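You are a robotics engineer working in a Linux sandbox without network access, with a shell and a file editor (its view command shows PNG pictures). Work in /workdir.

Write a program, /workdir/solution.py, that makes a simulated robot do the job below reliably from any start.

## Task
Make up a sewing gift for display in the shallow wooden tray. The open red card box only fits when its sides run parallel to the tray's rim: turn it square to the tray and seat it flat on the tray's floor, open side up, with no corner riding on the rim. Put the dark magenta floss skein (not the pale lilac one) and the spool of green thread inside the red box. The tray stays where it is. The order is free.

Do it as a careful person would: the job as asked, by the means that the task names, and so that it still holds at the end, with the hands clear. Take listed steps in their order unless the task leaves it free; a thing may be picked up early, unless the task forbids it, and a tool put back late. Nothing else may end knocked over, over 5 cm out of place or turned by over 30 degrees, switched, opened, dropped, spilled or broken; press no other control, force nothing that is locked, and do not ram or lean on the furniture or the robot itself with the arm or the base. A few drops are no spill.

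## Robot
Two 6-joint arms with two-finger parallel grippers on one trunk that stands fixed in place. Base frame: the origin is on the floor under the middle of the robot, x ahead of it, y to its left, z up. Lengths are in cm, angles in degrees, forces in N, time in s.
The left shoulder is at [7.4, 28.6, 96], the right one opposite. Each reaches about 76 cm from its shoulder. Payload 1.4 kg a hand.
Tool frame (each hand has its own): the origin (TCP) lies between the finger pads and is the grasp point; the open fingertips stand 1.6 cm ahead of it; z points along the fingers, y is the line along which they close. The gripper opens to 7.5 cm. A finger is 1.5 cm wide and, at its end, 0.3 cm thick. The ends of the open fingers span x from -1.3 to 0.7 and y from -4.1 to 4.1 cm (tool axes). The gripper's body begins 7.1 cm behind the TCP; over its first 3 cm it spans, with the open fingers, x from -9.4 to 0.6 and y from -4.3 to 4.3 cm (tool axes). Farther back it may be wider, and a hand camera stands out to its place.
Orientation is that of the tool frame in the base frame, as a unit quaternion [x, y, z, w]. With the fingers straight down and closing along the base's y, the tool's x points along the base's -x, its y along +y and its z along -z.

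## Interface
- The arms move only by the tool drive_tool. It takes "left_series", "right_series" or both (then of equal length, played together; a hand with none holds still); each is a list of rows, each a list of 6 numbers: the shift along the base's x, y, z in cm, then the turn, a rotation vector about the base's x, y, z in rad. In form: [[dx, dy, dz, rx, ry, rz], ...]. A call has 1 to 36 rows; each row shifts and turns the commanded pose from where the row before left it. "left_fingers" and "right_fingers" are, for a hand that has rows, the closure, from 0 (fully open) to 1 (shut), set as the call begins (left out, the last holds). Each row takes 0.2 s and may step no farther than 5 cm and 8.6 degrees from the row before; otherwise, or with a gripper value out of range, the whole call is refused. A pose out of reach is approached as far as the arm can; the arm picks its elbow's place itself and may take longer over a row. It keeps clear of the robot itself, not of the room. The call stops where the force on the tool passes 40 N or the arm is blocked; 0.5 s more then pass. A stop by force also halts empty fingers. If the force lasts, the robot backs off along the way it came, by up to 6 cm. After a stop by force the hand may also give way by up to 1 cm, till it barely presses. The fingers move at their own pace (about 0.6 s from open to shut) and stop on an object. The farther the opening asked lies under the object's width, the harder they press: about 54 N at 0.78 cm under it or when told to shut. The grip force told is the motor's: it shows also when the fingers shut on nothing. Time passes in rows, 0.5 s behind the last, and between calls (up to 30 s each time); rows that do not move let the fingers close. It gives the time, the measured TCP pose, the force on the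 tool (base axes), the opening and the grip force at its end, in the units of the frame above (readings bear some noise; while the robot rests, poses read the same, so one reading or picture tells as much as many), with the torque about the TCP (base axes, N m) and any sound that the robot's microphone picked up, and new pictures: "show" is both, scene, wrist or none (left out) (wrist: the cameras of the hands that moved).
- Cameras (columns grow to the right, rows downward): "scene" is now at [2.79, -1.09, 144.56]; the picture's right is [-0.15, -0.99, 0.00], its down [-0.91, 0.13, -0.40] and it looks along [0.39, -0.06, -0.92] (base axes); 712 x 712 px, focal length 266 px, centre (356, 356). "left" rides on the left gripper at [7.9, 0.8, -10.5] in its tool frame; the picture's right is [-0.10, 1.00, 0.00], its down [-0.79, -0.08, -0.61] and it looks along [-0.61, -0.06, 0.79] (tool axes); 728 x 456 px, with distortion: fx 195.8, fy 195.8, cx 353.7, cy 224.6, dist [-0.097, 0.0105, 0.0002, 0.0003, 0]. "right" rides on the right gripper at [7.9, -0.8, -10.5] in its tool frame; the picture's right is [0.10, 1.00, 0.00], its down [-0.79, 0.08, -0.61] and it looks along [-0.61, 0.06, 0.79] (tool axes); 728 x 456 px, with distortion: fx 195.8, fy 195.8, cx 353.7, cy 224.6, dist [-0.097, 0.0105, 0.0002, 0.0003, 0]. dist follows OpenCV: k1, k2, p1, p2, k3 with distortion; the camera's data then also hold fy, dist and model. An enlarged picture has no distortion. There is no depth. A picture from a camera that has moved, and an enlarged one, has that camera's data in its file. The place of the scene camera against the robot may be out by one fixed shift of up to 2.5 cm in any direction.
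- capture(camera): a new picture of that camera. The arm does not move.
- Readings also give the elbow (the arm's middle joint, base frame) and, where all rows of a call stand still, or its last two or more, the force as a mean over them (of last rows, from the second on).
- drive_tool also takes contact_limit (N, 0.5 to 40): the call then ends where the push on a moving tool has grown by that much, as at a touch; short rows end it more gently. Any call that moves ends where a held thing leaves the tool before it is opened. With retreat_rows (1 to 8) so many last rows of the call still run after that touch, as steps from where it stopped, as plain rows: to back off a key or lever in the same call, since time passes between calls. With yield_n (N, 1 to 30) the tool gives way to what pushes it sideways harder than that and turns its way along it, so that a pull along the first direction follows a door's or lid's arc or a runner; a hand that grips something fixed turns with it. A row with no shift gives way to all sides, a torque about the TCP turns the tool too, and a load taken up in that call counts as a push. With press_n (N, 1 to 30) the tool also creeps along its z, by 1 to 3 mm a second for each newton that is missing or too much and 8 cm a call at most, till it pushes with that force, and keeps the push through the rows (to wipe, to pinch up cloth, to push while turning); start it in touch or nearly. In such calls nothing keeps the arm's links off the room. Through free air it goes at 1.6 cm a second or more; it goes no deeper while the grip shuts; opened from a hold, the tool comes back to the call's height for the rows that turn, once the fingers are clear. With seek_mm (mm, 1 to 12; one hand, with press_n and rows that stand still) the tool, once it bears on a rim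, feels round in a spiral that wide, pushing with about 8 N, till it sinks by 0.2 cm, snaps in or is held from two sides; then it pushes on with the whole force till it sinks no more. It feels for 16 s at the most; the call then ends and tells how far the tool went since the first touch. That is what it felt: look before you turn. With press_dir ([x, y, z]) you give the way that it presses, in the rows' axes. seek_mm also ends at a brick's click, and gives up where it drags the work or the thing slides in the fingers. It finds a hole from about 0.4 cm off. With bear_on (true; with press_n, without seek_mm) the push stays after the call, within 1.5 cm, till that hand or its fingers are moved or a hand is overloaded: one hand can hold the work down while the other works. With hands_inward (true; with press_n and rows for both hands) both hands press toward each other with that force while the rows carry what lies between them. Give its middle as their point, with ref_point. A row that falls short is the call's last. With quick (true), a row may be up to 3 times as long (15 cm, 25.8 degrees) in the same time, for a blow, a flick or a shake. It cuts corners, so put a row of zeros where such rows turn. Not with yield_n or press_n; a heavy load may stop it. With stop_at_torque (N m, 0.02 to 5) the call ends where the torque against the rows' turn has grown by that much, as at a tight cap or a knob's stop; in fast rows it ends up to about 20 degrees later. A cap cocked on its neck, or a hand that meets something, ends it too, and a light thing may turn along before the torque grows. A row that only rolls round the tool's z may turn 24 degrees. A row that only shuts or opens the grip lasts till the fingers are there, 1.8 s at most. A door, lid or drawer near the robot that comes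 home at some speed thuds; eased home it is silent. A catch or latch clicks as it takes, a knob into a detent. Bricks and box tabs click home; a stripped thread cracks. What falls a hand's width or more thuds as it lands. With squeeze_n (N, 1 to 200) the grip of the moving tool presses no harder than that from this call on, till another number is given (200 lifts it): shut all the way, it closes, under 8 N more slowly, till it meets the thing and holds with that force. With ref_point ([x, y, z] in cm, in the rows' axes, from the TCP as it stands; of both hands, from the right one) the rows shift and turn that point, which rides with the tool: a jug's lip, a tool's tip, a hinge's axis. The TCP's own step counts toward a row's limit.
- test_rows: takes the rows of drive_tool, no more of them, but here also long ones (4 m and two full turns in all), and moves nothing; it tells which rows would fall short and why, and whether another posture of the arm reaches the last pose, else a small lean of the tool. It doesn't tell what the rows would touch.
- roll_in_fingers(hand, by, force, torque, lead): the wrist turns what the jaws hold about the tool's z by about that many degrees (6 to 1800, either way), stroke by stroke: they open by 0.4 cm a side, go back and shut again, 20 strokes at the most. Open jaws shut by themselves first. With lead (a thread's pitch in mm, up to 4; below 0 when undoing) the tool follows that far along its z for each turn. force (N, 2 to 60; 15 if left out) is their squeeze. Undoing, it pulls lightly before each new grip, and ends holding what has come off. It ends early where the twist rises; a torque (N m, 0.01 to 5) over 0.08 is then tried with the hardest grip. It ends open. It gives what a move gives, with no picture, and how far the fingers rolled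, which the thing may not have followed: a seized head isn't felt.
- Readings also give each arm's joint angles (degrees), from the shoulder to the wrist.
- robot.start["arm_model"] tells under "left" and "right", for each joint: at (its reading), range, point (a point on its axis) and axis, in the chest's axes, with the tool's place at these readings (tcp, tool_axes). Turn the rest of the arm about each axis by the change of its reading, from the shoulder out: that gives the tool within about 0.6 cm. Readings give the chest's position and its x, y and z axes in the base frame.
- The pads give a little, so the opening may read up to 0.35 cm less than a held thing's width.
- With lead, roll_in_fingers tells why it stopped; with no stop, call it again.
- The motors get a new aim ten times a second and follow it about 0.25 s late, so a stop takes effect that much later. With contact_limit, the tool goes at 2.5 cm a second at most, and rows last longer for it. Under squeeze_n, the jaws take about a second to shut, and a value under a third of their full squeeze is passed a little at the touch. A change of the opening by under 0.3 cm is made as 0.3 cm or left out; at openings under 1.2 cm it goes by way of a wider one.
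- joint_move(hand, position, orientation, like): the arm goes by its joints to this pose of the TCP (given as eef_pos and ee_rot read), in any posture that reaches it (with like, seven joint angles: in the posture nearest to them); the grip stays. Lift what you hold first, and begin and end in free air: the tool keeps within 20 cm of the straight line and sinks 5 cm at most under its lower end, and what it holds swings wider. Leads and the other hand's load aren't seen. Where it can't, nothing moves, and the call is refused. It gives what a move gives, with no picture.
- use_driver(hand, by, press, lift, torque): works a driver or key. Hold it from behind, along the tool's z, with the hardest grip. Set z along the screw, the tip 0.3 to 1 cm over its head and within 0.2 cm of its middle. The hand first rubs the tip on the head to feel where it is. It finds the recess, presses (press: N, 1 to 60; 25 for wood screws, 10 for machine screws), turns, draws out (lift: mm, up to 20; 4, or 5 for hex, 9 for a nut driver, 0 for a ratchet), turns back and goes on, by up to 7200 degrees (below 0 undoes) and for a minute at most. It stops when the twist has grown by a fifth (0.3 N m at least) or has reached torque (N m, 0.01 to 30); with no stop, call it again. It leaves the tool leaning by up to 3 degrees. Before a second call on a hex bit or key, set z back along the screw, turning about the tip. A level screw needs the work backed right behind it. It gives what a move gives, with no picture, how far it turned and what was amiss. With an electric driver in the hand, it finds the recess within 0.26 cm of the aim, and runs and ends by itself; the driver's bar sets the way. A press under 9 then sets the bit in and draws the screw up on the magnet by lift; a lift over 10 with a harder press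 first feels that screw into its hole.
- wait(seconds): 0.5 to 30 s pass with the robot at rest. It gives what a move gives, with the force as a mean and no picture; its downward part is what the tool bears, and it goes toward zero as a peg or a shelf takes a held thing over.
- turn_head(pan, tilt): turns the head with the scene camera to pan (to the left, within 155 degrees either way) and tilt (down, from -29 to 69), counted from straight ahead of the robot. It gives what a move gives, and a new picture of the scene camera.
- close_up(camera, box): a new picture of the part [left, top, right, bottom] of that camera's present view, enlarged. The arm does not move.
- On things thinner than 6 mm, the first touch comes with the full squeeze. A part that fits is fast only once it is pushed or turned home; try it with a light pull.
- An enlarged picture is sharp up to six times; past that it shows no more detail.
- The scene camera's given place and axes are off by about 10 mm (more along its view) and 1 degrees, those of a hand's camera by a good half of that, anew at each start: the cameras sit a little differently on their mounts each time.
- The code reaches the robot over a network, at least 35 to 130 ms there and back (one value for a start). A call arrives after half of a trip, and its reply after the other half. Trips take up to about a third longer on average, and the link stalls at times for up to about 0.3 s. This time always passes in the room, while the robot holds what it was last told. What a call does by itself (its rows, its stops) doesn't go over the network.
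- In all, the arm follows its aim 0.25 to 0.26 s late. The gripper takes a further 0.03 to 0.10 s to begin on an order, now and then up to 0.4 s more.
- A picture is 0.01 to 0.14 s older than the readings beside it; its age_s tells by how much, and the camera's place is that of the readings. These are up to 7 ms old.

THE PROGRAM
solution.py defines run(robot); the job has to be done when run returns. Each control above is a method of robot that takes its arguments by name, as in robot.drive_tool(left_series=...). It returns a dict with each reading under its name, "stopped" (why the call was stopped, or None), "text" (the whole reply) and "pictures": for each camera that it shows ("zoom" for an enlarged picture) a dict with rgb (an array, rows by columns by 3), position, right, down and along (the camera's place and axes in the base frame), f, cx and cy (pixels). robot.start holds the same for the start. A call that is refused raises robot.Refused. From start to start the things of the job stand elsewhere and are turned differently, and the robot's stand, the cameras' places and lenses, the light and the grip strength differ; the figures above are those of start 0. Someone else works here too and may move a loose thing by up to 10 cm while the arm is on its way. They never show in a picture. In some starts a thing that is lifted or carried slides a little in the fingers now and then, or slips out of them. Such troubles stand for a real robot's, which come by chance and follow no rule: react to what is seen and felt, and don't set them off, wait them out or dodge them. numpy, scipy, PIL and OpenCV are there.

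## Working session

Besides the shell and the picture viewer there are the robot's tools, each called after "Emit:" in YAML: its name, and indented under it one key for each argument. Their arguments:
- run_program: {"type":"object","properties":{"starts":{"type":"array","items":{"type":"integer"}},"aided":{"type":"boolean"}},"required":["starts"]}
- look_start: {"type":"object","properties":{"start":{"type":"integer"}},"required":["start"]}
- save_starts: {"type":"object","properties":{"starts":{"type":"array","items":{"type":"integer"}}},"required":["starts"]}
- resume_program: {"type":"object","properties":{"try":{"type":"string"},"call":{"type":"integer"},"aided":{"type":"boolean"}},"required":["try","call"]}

Start 0 reads:
clock: 0.0
left_eef_pos: [26.62, 6.22, 98.69]
left_ee_rot: [0.002, 1.0, -0.001, 0.004]
left_contact_force: [-0.1, 0.7, 0.0]
left_torque: [-0.01, -0.03, 0.02]
left_gripper_width: 7.51
left_grip_force: 0.0
left_joint angles: [43.6, 15.8, 0.0, 84.8, 79.0, 90.2, 43.5]
left_elbow: [12.69, 23.6, 121.39]
right_eef_pos: [31.31, -23.79, 98.61]
right_ee_rot: [0.0, 1.0, 0.004, -0.002]
right_contact_force: [0.1, -1.4, -1.0]
right_torque: [0.02, 0.0, 0.01]
right_gripper_width: 7.51
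right_grip_force: 0.1
right_joint angles: [11.6, 7.0, 0.0, 95.8, 77.3, 89.6, 11.6]
right_elbow: [11.1, -29.02, 122.21]
chest position: [0.01, 0.0, 96.0]
chest axes: [[1.0, -0.0002, 0.0], [0.0002, 1.0, 0.0], [0.0, 0.0, 1.0]]
head pan, tilt: [-8.4, 66.6]
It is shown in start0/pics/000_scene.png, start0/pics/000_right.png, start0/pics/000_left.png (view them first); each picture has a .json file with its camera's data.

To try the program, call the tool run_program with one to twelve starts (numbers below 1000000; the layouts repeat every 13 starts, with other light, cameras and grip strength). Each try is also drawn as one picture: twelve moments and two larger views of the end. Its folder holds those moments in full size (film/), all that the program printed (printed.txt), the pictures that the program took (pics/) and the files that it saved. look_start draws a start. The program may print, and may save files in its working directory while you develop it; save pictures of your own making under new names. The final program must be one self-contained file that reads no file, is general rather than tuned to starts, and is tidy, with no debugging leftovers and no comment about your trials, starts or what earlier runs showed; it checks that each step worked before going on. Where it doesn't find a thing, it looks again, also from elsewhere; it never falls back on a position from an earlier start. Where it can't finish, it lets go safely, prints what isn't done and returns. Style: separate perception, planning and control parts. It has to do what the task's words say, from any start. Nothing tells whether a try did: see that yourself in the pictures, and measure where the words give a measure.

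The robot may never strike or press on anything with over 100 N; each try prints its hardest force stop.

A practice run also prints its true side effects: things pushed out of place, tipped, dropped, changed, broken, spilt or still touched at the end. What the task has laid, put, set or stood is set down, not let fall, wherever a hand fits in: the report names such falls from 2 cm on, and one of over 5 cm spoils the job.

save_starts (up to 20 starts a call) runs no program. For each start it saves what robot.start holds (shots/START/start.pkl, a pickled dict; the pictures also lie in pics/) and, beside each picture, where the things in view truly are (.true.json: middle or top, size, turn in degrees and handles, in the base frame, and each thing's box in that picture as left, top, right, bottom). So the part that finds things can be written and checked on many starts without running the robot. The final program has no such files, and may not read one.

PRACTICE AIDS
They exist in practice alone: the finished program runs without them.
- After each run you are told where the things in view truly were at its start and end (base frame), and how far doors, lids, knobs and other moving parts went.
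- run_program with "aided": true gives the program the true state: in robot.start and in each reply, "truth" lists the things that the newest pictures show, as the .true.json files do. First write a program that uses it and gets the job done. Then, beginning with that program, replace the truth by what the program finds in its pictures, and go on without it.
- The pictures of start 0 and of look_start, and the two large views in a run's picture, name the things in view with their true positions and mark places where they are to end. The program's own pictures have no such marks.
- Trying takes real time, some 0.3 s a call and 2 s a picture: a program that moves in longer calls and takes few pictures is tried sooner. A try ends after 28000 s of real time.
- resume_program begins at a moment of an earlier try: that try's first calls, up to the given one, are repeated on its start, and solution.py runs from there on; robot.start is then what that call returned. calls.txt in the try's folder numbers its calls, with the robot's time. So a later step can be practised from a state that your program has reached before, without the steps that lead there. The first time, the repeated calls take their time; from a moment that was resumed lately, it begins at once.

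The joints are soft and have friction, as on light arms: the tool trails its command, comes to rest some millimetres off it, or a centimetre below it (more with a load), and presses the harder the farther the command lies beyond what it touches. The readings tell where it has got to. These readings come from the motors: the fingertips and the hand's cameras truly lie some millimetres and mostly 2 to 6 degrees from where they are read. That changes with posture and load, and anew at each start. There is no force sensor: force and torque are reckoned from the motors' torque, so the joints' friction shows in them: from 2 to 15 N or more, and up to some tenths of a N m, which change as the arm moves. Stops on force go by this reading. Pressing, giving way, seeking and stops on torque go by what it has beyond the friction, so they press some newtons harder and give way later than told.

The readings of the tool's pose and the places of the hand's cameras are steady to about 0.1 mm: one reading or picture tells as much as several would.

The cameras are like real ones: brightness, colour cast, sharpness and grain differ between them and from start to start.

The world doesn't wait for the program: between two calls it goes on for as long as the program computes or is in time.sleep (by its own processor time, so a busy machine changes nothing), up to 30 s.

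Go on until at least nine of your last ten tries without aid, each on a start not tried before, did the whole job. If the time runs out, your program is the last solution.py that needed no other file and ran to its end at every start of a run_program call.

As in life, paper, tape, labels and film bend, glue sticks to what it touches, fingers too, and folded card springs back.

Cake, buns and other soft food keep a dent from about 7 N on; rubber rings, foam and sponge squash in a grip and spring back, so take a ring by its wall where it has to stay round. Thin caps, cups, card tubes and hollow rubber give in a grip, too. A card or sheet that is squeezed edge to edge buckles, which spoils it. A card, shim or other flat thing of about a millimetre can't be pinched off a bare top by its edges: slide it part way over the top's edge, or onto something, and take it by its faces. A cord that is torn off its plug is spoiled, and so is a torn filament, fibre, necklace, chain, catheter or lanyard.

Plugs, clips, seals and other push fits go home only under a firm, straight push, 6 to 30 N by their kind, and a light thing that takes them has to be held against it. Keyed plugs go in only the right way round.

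```bash
cd /workdir; ls -laR . | head -50; nproc; free -g; python3 -c "import cv2, scipy, numpy; print(cv2.__version__, scipy.__version__, numpy.__version__)"; for f in start0/pics/*.json; do echo $f; cat $f; echo; done
```

```text
.:
total 16
drwxr-xr-x  4 agent agent 4096 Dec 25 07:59 .
drwxr-xr-x 22 root  root  4096 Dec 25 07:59 ..
drwxr-xr-x  2 agent agent 4096 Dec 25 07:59 pics
drwxr-xr-x  3 agent agent 4096 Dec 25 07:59 start0

./pics:
total 8
drwxr-xr-x 2 agent agent 4096 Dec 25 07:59 .
drwxr-xr-x 4 agent agent 4096 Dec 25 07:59 ..

./start0:
total 12
drwxr-xr-x 3 agent agent 4096 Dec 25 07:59 .
drwxr-xr-x 4 agent agent 4096 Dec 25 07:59 ..
drwxr-xr-x 2 agent agent 4096 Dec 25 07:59 pics

./start0/pics:
total 1516
drwxr-xr-x 2 agent agent   4096 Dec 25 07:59 .
drwxr-xr-x 3 agent agent   4096 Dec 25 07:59 ..
-rw-r--r-- 1 agent agent    273 Jan  1  1970 000_left.json
-rw-r--r-- 1 agent agent 411281 Jan  1  1970 000_left.png
-rw-r--r-- 1 agent agent    273 Jan  1  1970 000_right.json
-rw-r--r-- 1 agent agent 448813 Jan  1  1970 000_right.png
-rw-r--r-- 1 agent agent    195 Jan  1  1970 000_scene.json
-rw-r--r-- 1 agent agent 664665 Jan  1  1970 000_scene.png
2
               total        used        free      shared  buff/cache   available
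Mem:               3           0           3           0           0           3
Swap:              0           0           0
4.12.0 1.16.1 2.3.5
start0/pics/000_left.json
{"position": [18.73, 7.06, 109.05], "right": [0.1001, 0.995, -0.0028], "down": [0.7833, -0.0771, 0.6168], "along": [0.6136, -0.0639, -0.7871], "f": 195.8, "cx": 353.7, "cy": 224.6, "fy": 195.8, "dist": [-0.097, 0.0105, 0.0002, 0.0003, 0], "model": "radial", "age_s": 0.125}
start0/pics/000_right.json
{"position": [23.42, -24.57, 109.09], "right": [-0.0978, 0.9952, 0.0053], "down": [0.7896, 0.0745, 0.609], "along": [0.6057, 0.0637, -0.7932], "f": 195.8, "cx": 353.7, "cy": 224.6, "fy": 195.8, "dist": [-0.097, 0.0105, 0.0002, 0.0003, 0], "model": "radial", "age_s": 0.125}
start0/pics/000_scene.json
{"position": [2.79, -1.09, 144.56], "right": [-0.1459, -0.9893, 0.0], "down": [-0.9077, 0.1338, -0.3977], "along": [0.3935, -0.058, -0.9175], "f": 265.7, "cx": 356.0, "cy": 356.0, "age_s": 0.126}
```

View /workdir/start0/pics/000_scene.png

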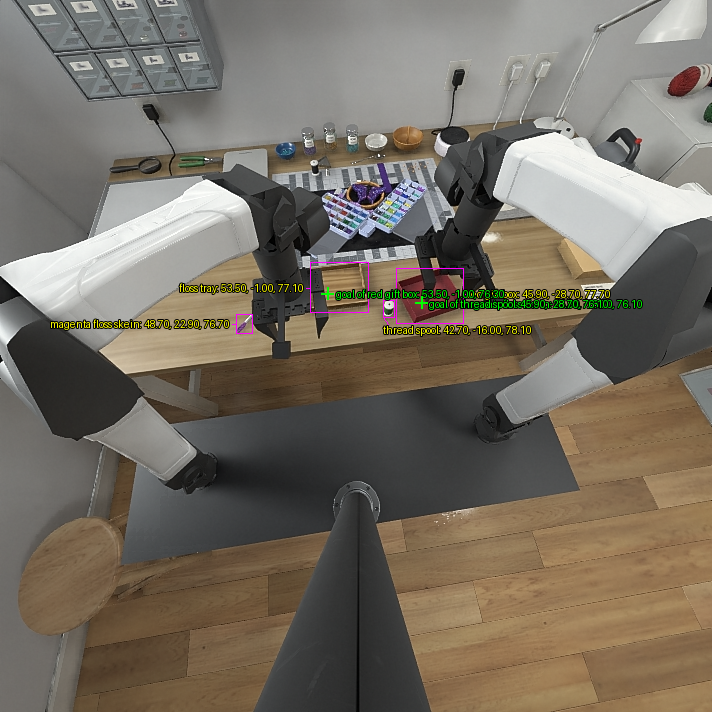

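View /workdir/start0/pics/000_right.png

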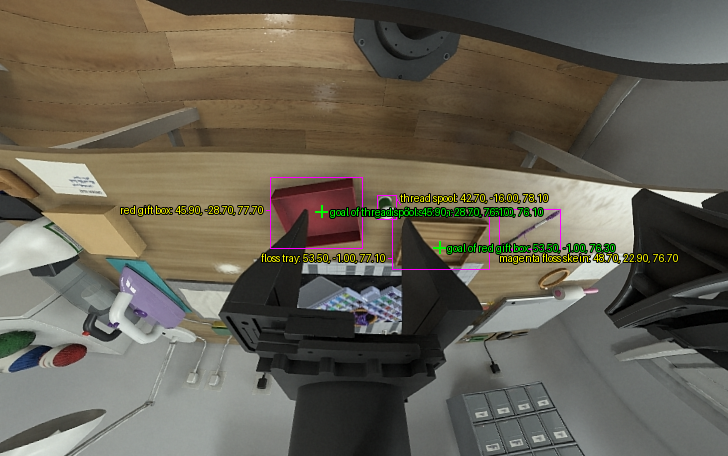

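View /workdir/start0/pics/000_left.png

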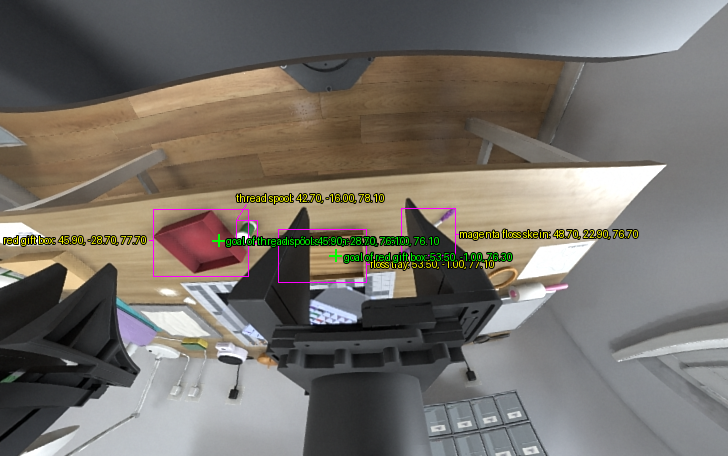

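Emit:
save_starts:
  starts: [0,1,2,3,4,5,6,7,8,9,10,11,12]

```text
shots/0: start.pkl, pics/000_scene.true.json, pics/000_right.true.json, pics/000_left.true.json
shots/1: start.pkl, pics/000_scene.true.json, pics/000_right.true.json, pics/000_left.true.json
shots/2: start.pkl, pics/000_scene.true.json, pics/000_right.true.json, pics/000_left.true.json
shots/3: start.pkl, pics/000_scene.true.json, pics/000_right.true.json, pics/000_left.true.json
shots/4: start.pkl, pics/000_scene.true.json, pics/000_right.true.json, pics/000_left.true.json
shots/5: start.pkl, pics/000_scene.true.json, pics/000_right.true.json, pics/000_left.true.json
shots/6: start.pkl, pics/000_scene.true.json, pics/000_right.true.json, pics/000_left.true.json
shots/7: start.pkl, pics/000_scene.true.json, pics/000_right.true.json, pics/000_left.true.json
shots/8: start.pkl, pics/000_scene.true.json, pics/000_right.true.json, pics/000_left.true.json
shots/9: start.pkl, pics/000_scene.true.json, pics/000_right.true.json, pics/000_left.true.json
shots/10: start.pkl, pics/000_scene.true.json, pics/000_right.true.json, pics/000_left.true.json
shots/11: start.pkl, pics/000_scene.true.json, pics/000_right.true.json, pics/000_left.true.json
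shots/12: start.pkl, pics/000_scene.true.json, pics/000_right.true.json, pics/000_left.true.json
```

```bash
cd /workdir; ls shots/0 shots/0/pics; cat shots/0/pics/000_scene.true.json; echo; python3 -c "
import pickle
s=pickle.load(open('shots/0/start.pkl','rb'))
for k,v in s.items():
    if k=='pictures':
        for c,p in v.items(): print(c,{a:(b.shape if a=='rgb' else b) for a,b in p.items()})
    else: print(k,':',v)
"
```

```text
shots/0:
pics
start.pkl

shots/0/pics:
000_left.json
000_left.png
000_left.true.json
000_right.json
000_right.png
000_right.true.json
000_scene.json
000_scene.png
000_scene.true.json
{"time_s": 0.0, "things": [{"name": "red gift box", "centre": [45.9, -28.7, 77.7], "size": [15.0, 13.0, 3.5], "yaw": -78.0, "tilt": 0, "foot_top_z": [76.0, 79.5], "box": [396, 268, 463, 323]}, {"name": "floss tray", "top": [53.5, -1.0, 76.3], "size": [17.4, 13.4], "yaw": -90.0}, {"name": "magenta floss skein", "centre": [48.7, 22.9, 76.7], "size": [12.1, 12.1, 1.4], "yaw": 6.0, "tilt": 1, "foot_top_z": [75.8, 77.5], "box": [236, 314, 252, 333]}, {"name": "red gift box", "top": [45.9, -28.7, 76.1], "size": [14.7, 12.7], "yaw": -78.0}, {"name": "thread spool", "centre": [42.7, -16.0, 78.1], "size": [2.8, 2.8, 4.3], "yaw": 58.0, "tilt": 0, "foot_top_z": [76.0, 80.3], "box": [383, 300, 394, 317]}, {"name": "floss tray", "centre": [53.5, -1.0, 77.1], "size": [19.0, 15.0, 2.2], "yaw": -90.0, "tilt": 0, "foot_top_z": [76.0, 78.2], "box": [310, 262, 368, 312]}]}
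stopped : None
text : clock: 0.0
left_eef_pos: [26.62, 6.22, 98.69]
left_ee_rot: [0.002, 1.0, -0.001, 0.004]
left_contact_force: [-0.1, 0.7, 0.0]
left_torque: [-0.01, -0.03, 0.02]
left_gripper_width: 7.51
left_grip_force: 0.0
left_joint angles: [43.6, 15.8, 0.0, 84.8, 79.0, 90.2, 43.5]
left_elbow: [12.69, 23.6, 121.39]
right_eef_pos: [31.31, -23.79, 98.61]
right_ee_rot: [0.0, 1.0, 0.004, -0.002]
right_contact_force: [0.1, -1.4, -1.0]
right_torque: [0.02, 0.0, 0.01]
right_gripper_width: 7.51
right_grip_force: 0.1
right_joint angles: [11.6, 7.0, 0.0, 95.8, 77.3, 89.6, 11.6]
right_elbow: [11.1, -29.02, 122.21]
chest position: [0.01, 0.0, 96.0]
chest axes: [[1.0, -0.0002, 0.0], [0.0002, 1.0, 0.0], [0.0, 0.0, 1.0]]
head pan, tilt: [-8.4, 66.6]
clock : 0.0
left_eef_pos : [26.62, 6.22, 98.69]
left_ee_rot : [0.002, 1.0, -0.001, 0.004]
left_contact_force : [-0.1, 0.7, 0.0]
left_torque : [-0.01, -0.03, 0.02]
left_gripper_width : 7.51
left_grip_force : 0.0
left_joint angles : [43.6, 15.8, 0.0, 84.8, 79.0, 90.2, 43.5]
left_elbow : [12.69, 23.6, 121.39]
right_eef_pos : [31.31, -23.79, 98.61]
right_ee_rot : [0.0, 1.0, 0.004, -0.002]
right_contact_force : [0.1, -1.4, -1.0]
right_torque : [0.02, 0.0, 0.01]
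right_gripper_width : 7.51
right_grip_force : 0.1
right_joint angles : [11.6, 7.0, 0.0, 95.8, 77.3, 89.6, 11.6]
right_elbow : [11.1, -29.02, 122.21]
chest position : [0.01, 0.0, 96.0]
chest axes : [[1.0, -0.0002, 0.0], [0.0002, 1.0, 0.0], [0.0, 0.0, 1.0]]
head pan, tilt : [-8.4, 66.6]
scene {'position': array([  2.79,  -1.09, 144.56]), 'right': array([-0.1459, -0.9893,  0.    ]), 'down': array([-0.9077,  0.1338, -0.3977]), 'along': array([ 0.3935, -0.058 , -0.9175]), 'f': 265.7, 'cx': 356.0, 'cy': 356.0, 'age_s': 0.126, 'rgb': (712, 712, 3)}
right {'position': array([ 23.42, -24.57, 109.09]), 'right': array([-0.0978,  0.9952,  0.0053]), 'down': array([0.7896, 0.0745, 0.609 ]), 'along': array([ 0.6057,  0.0637, -0.7932]), 'f': 195.8, 'cx': 353.7, 'cy': 224.6, 'fy': 195.8, 'dist': array([-0.097 ,  0.0105,  0.0002,  0.0003,  0.    ]), 'model': 'radial', 'age_s': 0.125, 'rgb': (456, 728, 3)}
left {'position': array([ 18.73,   7.06, 109.05]), 'right': array([ 0.1001,  0.995 , -0.0028]), 'down': array([ 0.7833, -0.0771,  0.6168]), 'along': array([ 0.6136, -0.0639, -0.7871]), 'f': 195.8, 'cx': 353.7, 'cy': 224.6, 'fy': 195.8, 'dist': array([-0.097 ,  0.0105,  0.0002,  0.0003,  0.    ]), 'model': 'radial', 'age_s': 0.125, 'rgb': (456, 728, 3)}
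arm_model : {'left': {'at': [43.64, 15.84, 0.0, 84.85, 78.98, 90.17, 43.46], 'range': [[-148.0, 173.0], [-88.0, 118.0], [0.0, 0.0], [2.0, 175.0], [-88.0, 88.0], [2.0, 178.0], [-118.0, 118.0]], 'point': [[6.0, 30.0, -4.09], [7.45, 28.62, 0.0], [7.45, 28.62, 0.0], [12.66, 23.65, 25.4], [30.89, 6.26, 26.75], [33.78, 3.51, 19.37], [30.94, 6.23, 15.82]], 'axis': [[0.0, 0.0, -1.0], [0.6902, 0.7237, 0.0], [0.0, 0.0, 0.0], [0.6902, 0.7237, 0.0], [0.6902, 0.7237, 0.0], [0.7237, -0.6901, 0.0058], [-0.0062, 0.0019, 1.0]], 'slides': [False, False, False, False, False, False, False], 'tcp': [26.62, 6.22, 2.69], 'tool_axes': [[-1.0, 0.0032, -0.0062], [0.0032, 1.0, -0.0019], [0.0062, -0.0019, -1.0]]}, 'right': {'at': [11.59, 6.96, 0.0, 95.84, 77.35, 89.6, 11.6], 'range': [[-148.0, 173.0], [-88.0, 118.0], [0.0, 0.0], [2.0, 175.0], [-88.0, 88.0], [2.0, 178.0], [-118.0, 118.0]], 'point': [[6.0, -30.0, -4.09], [7.96, -29.6, 0.0], [7.96, -29.6, 0.0], [11.09, -28.95, 26.21], [35.8, -23.89, 26.63], [39.65, -23.1, 19.22], [35.77, -23.87, 15.7]], 'axis': [[0.0, 0.0, 1.0], [-0.2009, 0.9796, 0.0], [0.0, 0.0, 0.0], [-0.2009, 0.9796, 0.0], [-0.2009, 0.9796, 0.0], [-0.9796, -0.2009, 0.0025], [-0.0039, 0.0064, -1.0]], 'slides': [False, False, False, False, False, False, False], 'tcp': [31.32, -23.79, 2.62], 'tool_axes': [[-1.0, 0.0003, 0.0039], [0.0003, 1.0, 0.0064], [-0.0039, 0.0064, -1.0]]}}
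```

```bash
cd /workdir; python3 -c "
import json,pickle
for i in range(13):
    s=pickle.load(open(f'shots/{i}/start.pkl','rb'))
    print('---',i, s['left_eef_pos'], s['right_eef_pos'], s.get('head pan, tilt'), s['chest position'], s['pictures']['scene']['position'], s['pictures']['scene']['f'])
    seen={}
    for c in ['scene','left','right']:
        t=json.load(open(f'shots/{i}/pics/000_{c}.true.json'))
        for o in (t if isinstance(t,list) else t.get('things',t)):
            if o['name'] not in seen: seen[o['name']]=o
    for n,o in seen.items(): print('  ',{k:v for k,v in o.items() if k!='box'})
"
```

```text
--- 0 [26.62, 6.22, 98.69] [31.31, -23.79, 98.61] [-8.4, 66.6] [0.01, 0.0, 96.0] [  2.79  -1.09 144.56] 265.7
   {'name': 'red gift box', 'centre': [45.9, -28.7, 77.7], 'size': [15.0, 13.0, 3.5], 'yaw': -78.0, 'tilt': 0, 'foot_top_z': [76.0, 79.5]}
   {'name': 'floss tray', 'top': [53.5, -1.0, 76.3], 'size': [17.4, 13.4], 'yaw': -90.0}
   {'name': 'magenta floss skein', 'centre': [48.7, 22.9, 76.7], 'size': [12.1, 12.1, 1.4], 'yaw': 6.0, 'tilt': 1, 'foot_top_z': [75.8, 77.5]}
   {'name': 'thread spool', 'centre': [42.7, -16.0, 78.1], 'size': [2.8, 2.8, 4.3], 'yaw': 58.0, 'tilt': 0, 'foot_top_z': [76.0, 80.3]}
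--- 1 [26.66, 6.0, 101.68] [23.7, -49.08, 98.5] [1.8, 56.3] [-0.01, 0.02, 96.01] [  4.7    0.28 146.07] 310.4
   {'name': 'red gift box', 'centre': [44.7, -31.4, 77.7], 'size': [15.0, 13.0, 3.5], 'yaw': 37.0, 'tilt': 0, 'foot_top_z': [76.0, 79.5]}
   {'name': 'floss tray', 'top': [44.7, 11.1, 76.3], 'size': [17.4, 13.4], 'yaw': -110.0}
   {'name': 'magenta floss skein', 'centre': [45.4, 36.4, 76.7], 'size': [12.1, 12.1, 1.4], 'yaw': 28.0, 'tilt': 1, 'foot_top_z': [75.8, 77.5]}
   {'name': 'thread spool', 'centre': [47.8, -17.9, 78.1], 'size': [2.8, 2.8, 4.3], 'yaw': 27.0, 'tilt': 0, 'foot_top_z': [76.0, 80.3]}
   {'name': 'order card', 'centre': [39.5, -77.5, 76.0], 'size': [12.7, 7.6, 0.0], 'yaw': -93.0, 'tilt': 0, 'foot_top_z': [76.0, 76.0]}
--- 2 [31.63, 10.46, 98.77] [26.25, -46.09, 102.77] [5.9, 65.3] [0.0, 0.0, 95.99] [  3.06   0.79 144.72] 334.1
   {'name': 'red gift box', 'centre': [42.1, -22.3, 77.7], 'size': [15.0, 13.0, 3.5], 'yaw': 30.0, 'tilt': 0, 'foot_top_z': [76.0, 79.5]}
   {'name': 'floss tray', 'top': [53.5, 4.0, 76.3], 'size': [17.4, 13.4], 'yaw': -90.0}
   {'name': 'magenta floss skein', 'centre': [44.7, 36.0, 76.7], 'size': [12.1, 12.1, 1.4], 'yaw': 45.0, 'tilt': 1, 'foot_top_z': [75.8, 77.5]}
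   {'name': 'thread spool', 'centre': [40.2, 5.3, 78.1], 'size': [2.8, 2.8, 4.3], 'yaw': 19.0, 'tilt': 0, 'foot_top_z': [76.0, 80.3]}
   {'name': 'order card', 'centre': [39.5, -77.5, 76.0], 'size': [12.7, 7.6, 0.0], 'yaw': -93.0, 'tilt': 0, 'foot_top_z': [76.0, 76.0]}
--- 3 [26.99, 4.73, 98.71] [22.64, -50.42, 100.62] [-9.3, 67.0] [0.01, 0.0, 95.98] [  2.68  -1.19 144.5 ] 297.5
   {'name': 'red gift box', 'centre': [48.7, -31.4, 77.7], 'size': [15.0, 13.0, 3.5], 'yaw': 99.0, 'tilt': 0, 'foot_top_z': [76.0, 79.5]}
   {'name': 'floss tray', 'top': [58.5, -1.0, 76.3], 'size': [17.4, 13.4], 'yaw': -90.0}
   {'name': 'magenta floss skein', 'centre': [57.9, 26.4, 76.7], 'size': [12.1, 12.1, 1.4], 'yaw': -160.0, 'tilt': 1, 'foot_top_z': [75.8, 77.5]}
   {'name': 'thread spool', 'centre': [50.7, -16.5, 78.1], 'size': [2.8, 2.8, 4.3], 'yaw': 141.0, 'tilt': 0, 'foot_top_z': [76.0, 80.3]}
--- 4 [25.59, 9.38, 101.11] [26.06, -46.83, 98.47] [2.3, 68.2] [0.0, 0.01, 95.99] [  2.54   0.28 144.35] 282.3
   {'name': 'red gift box', 'centre': [47.6, -22.4, 77.7], 'size': [15.0, 13.0, 3.5], 'yaw': 40.0, 'tilt': 0, 'foot_top_z': [76.0, 79.5]}
   {'name': 'floss tray', 'top': [55.8, 3.6, 76.3], 'size': [17.4, 13.4], 'yaw': 1.0}
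   {'name': 'magenta floss skein', 'centre': [47.7, 29.4, 76.7], 'size': [12.1, 12.1, 1.4], 'yaw': -112.0, 'tilt': 1, 'foot_top_z': [75.8, 77.5]}
   {'name': 'thread spool', 'centre': [40.7, 6.0, 78.1], 'size': [2.8, 2.8, 4.3], 'yaw': -21.0, 'tilt': 0, 'foot_top_z': [76.0, 80.3]}
   {'name': 'order card', 'centre': [44.5, -72.5, 76.0], 'size': [12.7, 7.6, 0.0], 'yaw': -93.0, 'tilt': 0, 'foot_top_z': [76.0, 76.0]}
--- 5 [26.08, 7.87, 98.72] [23.56, -49.58, 98.56] [1.2, 48.8] [0.01, 0.01, 96.0] [  5.85   0.22 147.37] 330.0
   {'name': 'red gift box', 'centre': [47.0, -30.6, 77.7], 'size': [15.0, 13.0, 3.5], 'yaw': 23.0, 'tilt': 0, 'foot_top_z': [76.0, 79.5]}
   {'name': 'floss tray', 'top': [52.8, 4.2, 76.3], 'size': [17.4, 13.4], 'yaw': -92.0}
   {'name': 'magenta floss skein', 'centre': [54.0, 36.7, 76.7], 'size': [12.1, 12.1, 1.4], 'yaw': 58.0, 'tilt': 1, 'foot_top_z': [75.8, 77.5]}
   {'name': 'thread spool', 'centre': [36.3, -17.2, 78.1], 'size': [2.8, 2.8, 4.3], 'yaw': 79.0, 'tilt': 0, 'foot_top_z': [76.0, 80.3]}
   {'name': 'order card', 'centre': [39.5, -77.5, 76.0], 'size': [12.7, 7.6, 0.0], 'yaw': -93.0, 'tilt': 0, 'foot_top_z': [76.0, 76.0]}
   {'name': 'brown gift box lid', 'centre': [52.5, -78.0, 79.0], 'size': [15.4, 13.4, 1.4], 'yaw': -90.0, 'tilt': 0, 'foot_top_z': [78.3, 79.7]}
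--- 6 [30.68, 13.03, 98.55] [25.93, -47.04, 98.44] [4.0, 58.5] [-0.02, -0.03, 96.01] [  4.31   0.63 145.73] 330.6
   {'name': 'red gift box', 'centre': [50.6, -24.5, 77.7], 'size': [15.0, 13.0, 3.5], 'yaw': -74.0, 'tilt': 0, 'foot_top_z': [76.0, 79.5]}
   {'name': 'floss tray', 'top': [43.4, 10.5, 76.3], 'size': [17.4, 13.4], 'yaw': -35.0}
   {'name': 'magenta floss skein', 'centre': [55.5, 37.2, 76.7], 'size': [12.1, 12.1, 1.4], 'yaw': -4.0, 'tilt': 1, 'foot_top_z': [75.8, 77.5]}
   {'name': 'thread spool', 'centre': [43.3, -5.5, 78.1], 'size': [2.8, 2.8, 4.3], 'yaw': 4.0, 'tilt': 0, 'foot_top_z': [76.0, 80.3]}
   {'name': 'order card', 'centre': [39.5, -77.5, 76.0], 'size': [12.7, 7.6, 0.0], 'yaw': -93.0, 'tilt': 0, 'foot_top_z': [76.0, 76.0]}
   {'name': 'brown gift box lid', 'centre': [52.5, -78.0, 79.0], 'size': [15.4, 13.4, 1.4], 'yaw': -90.0, 'tilt': 0, 'foot_top_z': [78.3, 79.7]}
--- 7 [26.46, 6.59, 98.7] [22.73, -50.34, 98.54] [-8.7, 48.4] [0.01, 0.01, 96.0] [  5.78  -1.59 147.43] 275.4
   {'name': 'red gift box', 'centre': [44.9, -33.3, 77.7], 'size': [15.0, 13.0, 3.5], 'yaw': -31.0, 'tilt': 0, 'foot_top_z': [76.0, 79.5]}
   {'name': 'floss tray', 'top': [53.5, -1.0, 76.3], 'size': [17.4, 13.4], 'yaw': -90.0}
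   {'name': 'magenta floss skein', 'centre': [49.7, 28.7, 76.7], 'size': [12.1, 12.1, 1.4], 'yaw': 170.0, 'tilt': 1, 'foot_top_z': [75.8, 77.5]}
   {'name': 'thread spool', 'centre': [37.4, -7.2, 78.1], 'size': [2.8, 2.8, 4.3], 'yaw': -128.0, 'tilt': 0, 'foot_top_z': [76.0, 80.3]}
   {'name': 'order card', 'centre': [39.5, -82.5, 76.0], 'size': [12.7, 7.6, 0.0], 'yaw': -93.0, 'tilt': 0, 'foot_top_z': [76.0, 76.0]}
--- 8 [30.75, 12.78, 98.68] [24.91, -47.92, 98.5] [0.0, 68.8] [-0.0, 0.0, 96.01] [  2.45  -0.   144.28] 289.5
   {'name': 'red gift box', 'centre': [45.9, -26.8, 77.7], 'size': [15.0, 13.0, 3.5], 'yaw': -34.0, 'tilt': 0, 'foot_top_z': [76.0, 79.5]}
   {'name': 'floss tray', 'top': [53.5, -1.0, 76.3], 'size': [17.4, 13.4], 'yaw': -90.0}
   {'name': 'magenta floss skein', 'centre': [49.4, 31.6, 76.7], 'size': [12.1, 12.1, 1.4], 'yaw': -32.0, 'tilt': 1, 'foot_top_z': [75.8, 77.5]}
   {'name': 'thread spool', 'centre': [42.0, 3.2, 78.1], 'size': [2.8, 2.8, 4.3], 'yaw': -137.0, 'tilt': 0, 'foot_top_z': [76.0, 80.3]}
   {'name': 'order card', 'centre': [39.5, -82.5, 76.0], 'size': [12.7, 7.6, 0.0], 'yaw': -93.0, 'tilt': 0, 'foot_top_z': [76.0, 76.0]}
--- 9 [27.1, 4.14, 98.72] [23.21, -49.44, 98.51] [-3.2, 55.0] [0.01, -0.01, 96.01] [  4.9   -0.54 146.28] 336.3
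   {'name': 'red gift box', 'centre': [53.5, -33.2, 77.7], 'size': [15.0, 13.0, 3.5], 'yaw': -159.0, 'tilt': 0, 'foot_top_z': [76.0, 79.5]}
   {'name': 'floss tray', 'top': [51.5, 3.3, 76.3], 'size': [17.4, 13.4], 'yaw': -150.0}
   {'name': 'magenta floss skein', 'centre': [65.7, 29.7, 76.7], 'size': [12.1, 12.1, 1.4], 'yaw': 69.0, 'tilt': 1, 'foot_top_z': [75.8, 77.5]}
   {'name': 'thread spool', 'centre': [54.7, -14.0, 78.1], 'size': [2.8, 2.8, 4.3], 'yaw': 36.0, 'tilt': 0, 'foot_top_z': [76.0, 80.3]}
--- 10 [26.04, 8.28, 101.71] [24.02, -48.73, 98.47] [2.0, 68.4] [0.01, 0.01, 95.99] [  2.5    0.24 144.33] 343.3
   {'name': 'red gift box', 'centre': [49.3, -22.2, 77.7], 'size': [15.0, 13.0, 3.5], 'yaw': -113.0, 'tilt': 0, 'foot_top_z': [76.0, 79.5]}
   {'name': 'floss tray', 'top': [53.5, 4.0, 76.3], 'size': [17.4, 13.4], 'yaw': -90.0}
   {'name': 'magenta floss skein', 'centre': [46.3, 27.4, 76.7], 'size': [12.1, 12.1, 1.4], 'yaw': -136.0, 'tilt': 1, 'foot_top_z': [75.8, 77.5]}
   {'name': 'thread spool', 'centre': [36.9, -17.5, 78.1], 'size': [2.8, 2.8, 4.3], 'yaw': -124.0, 'tilt': 0, 'foot_top_z': [76.0, 80.3]}
   {'name': 'order card', 'centre': [39.5, -77.5, 76.0], 'size': [12.7, 7.6, 0.0], 'yaw': -93.0, 'tilt': 0, 'foot_top_z': [76.0, 76.0]}
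   {'name': 'brown gift box lid', 'centre': [52.5, -78.0, 79.0], 'size': [15.4, 13.4, 1.4], 'yaw': -90.0, 'tilt': 0, 'foot_top_z': [78.3, 79.7]}
--- 11 [31.12, 12.47, 98.65] [24.59, -48.77, 98.56] [-3.6, 50.8] [-0.01, -0.01, 95.99] [  5.54  -0.64 147.  ] 293.1
   {'name': 'red gift box', 'centre': [51.4, -33.3, 77.7], 'size': [15.0, 13.0, 3.5], 'yaw': -82.0, 'tilt': 0, 'foot_top_z': [76.0, 79.5]}
   {'name': 'floss tray', 'top': [53.5, 4.0, 76.3], 'size': [17.4, 13.4], 'yaw': -90.0}
   {'name': 'magenta floss skein', 'centre': [46.1, 27.9, 76.7], 'size': [12.1, 12.1, 1.4], 'yaw': -173.0, 'tilt': 1, 'foot_top_z': [75.8, 77.5]}
   {'name': 'thread spool', 'centre': [41.5, 9.2, 78.1], 'size': [2.8, 2.8, 4.3], 'yaw': -92.0, 'tilt': 0, 'foot_top_z': [76.0, 80.3]}
   {'name': 'order card', 'centre': [39.5, -77.5, 76.0], 'size': [12.7, 7.6, 0.0], 'yaw': -93.0, 'tilt': 0, 'foot_top_z': [76.0, 76.0]}
   {'name': 'brown gift box lid', 'centre': [52.5, -78.0, 79.0], 'size': [15.4, 13.4, 1.4], 'yaw': -90.0, 'tilt': 0, 'foot_top_z': [78.3, 79.7]}
--- 12 [25.89, 8.84, 100.98] [33.63, -26.09, 98.66] [-2.7, 54.9] [-0.01, -0.0, 96.0] [  4.92  -0.45 146.3 ] 341.7
   {'name': 'red gift box', 'centre': [52.4, -26.6, 77.7], 'size': [15.0, 13.0, 3.5], 'yaw': -106.0, 'tilt': 0, 'foot_top_z': [76.0, 79.5]}
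   {'name': 'floss tray', 'top': [53.1, -0.9, 76.3], 'size': [17.4, 13.4], 'yaw': 86.0}
   {'name': 'magenta floss skein', 'centre': [50.2, 28.3, 76.7], 'size': [12.1, 12.1, 1.4], 'yaw': 130.0, 'tilt': 1, 'foot_top_z': [75.8, 77.5]}
   {'name': 'thread spool', 'centre': [40.5, -16.1, 78.1], 'size': [2.8, 2.8, 4.3], 'yaw': 149.0, 'tilt': 0, 'foot_top_z': [76.0, 80.3]}
```

```bash
cd /workdir; mkdir -p tmp; python3 -c "
import cv2, numpy as np, pickle
ims=[]
for i in range(13):
    s=pickle.load(open(f'shots/{i}/start.pkl','rb'))
    im=s['pictures']['scene']['rgb'][:,:,::-1].copy()
    cv2.putText(im,str(i),(10,40),0,1.2,(0,255,0),2)
    ims.append(im)
for k in range(3):
    sub=ims[1+4*k:5+4*k]
    cv2.imwrite(f'tmp/m{k}.png',np.vstack([np.hstack(sub[:2]),np.hstack(sub[2:])]))
"
```

```text
(no output)
```

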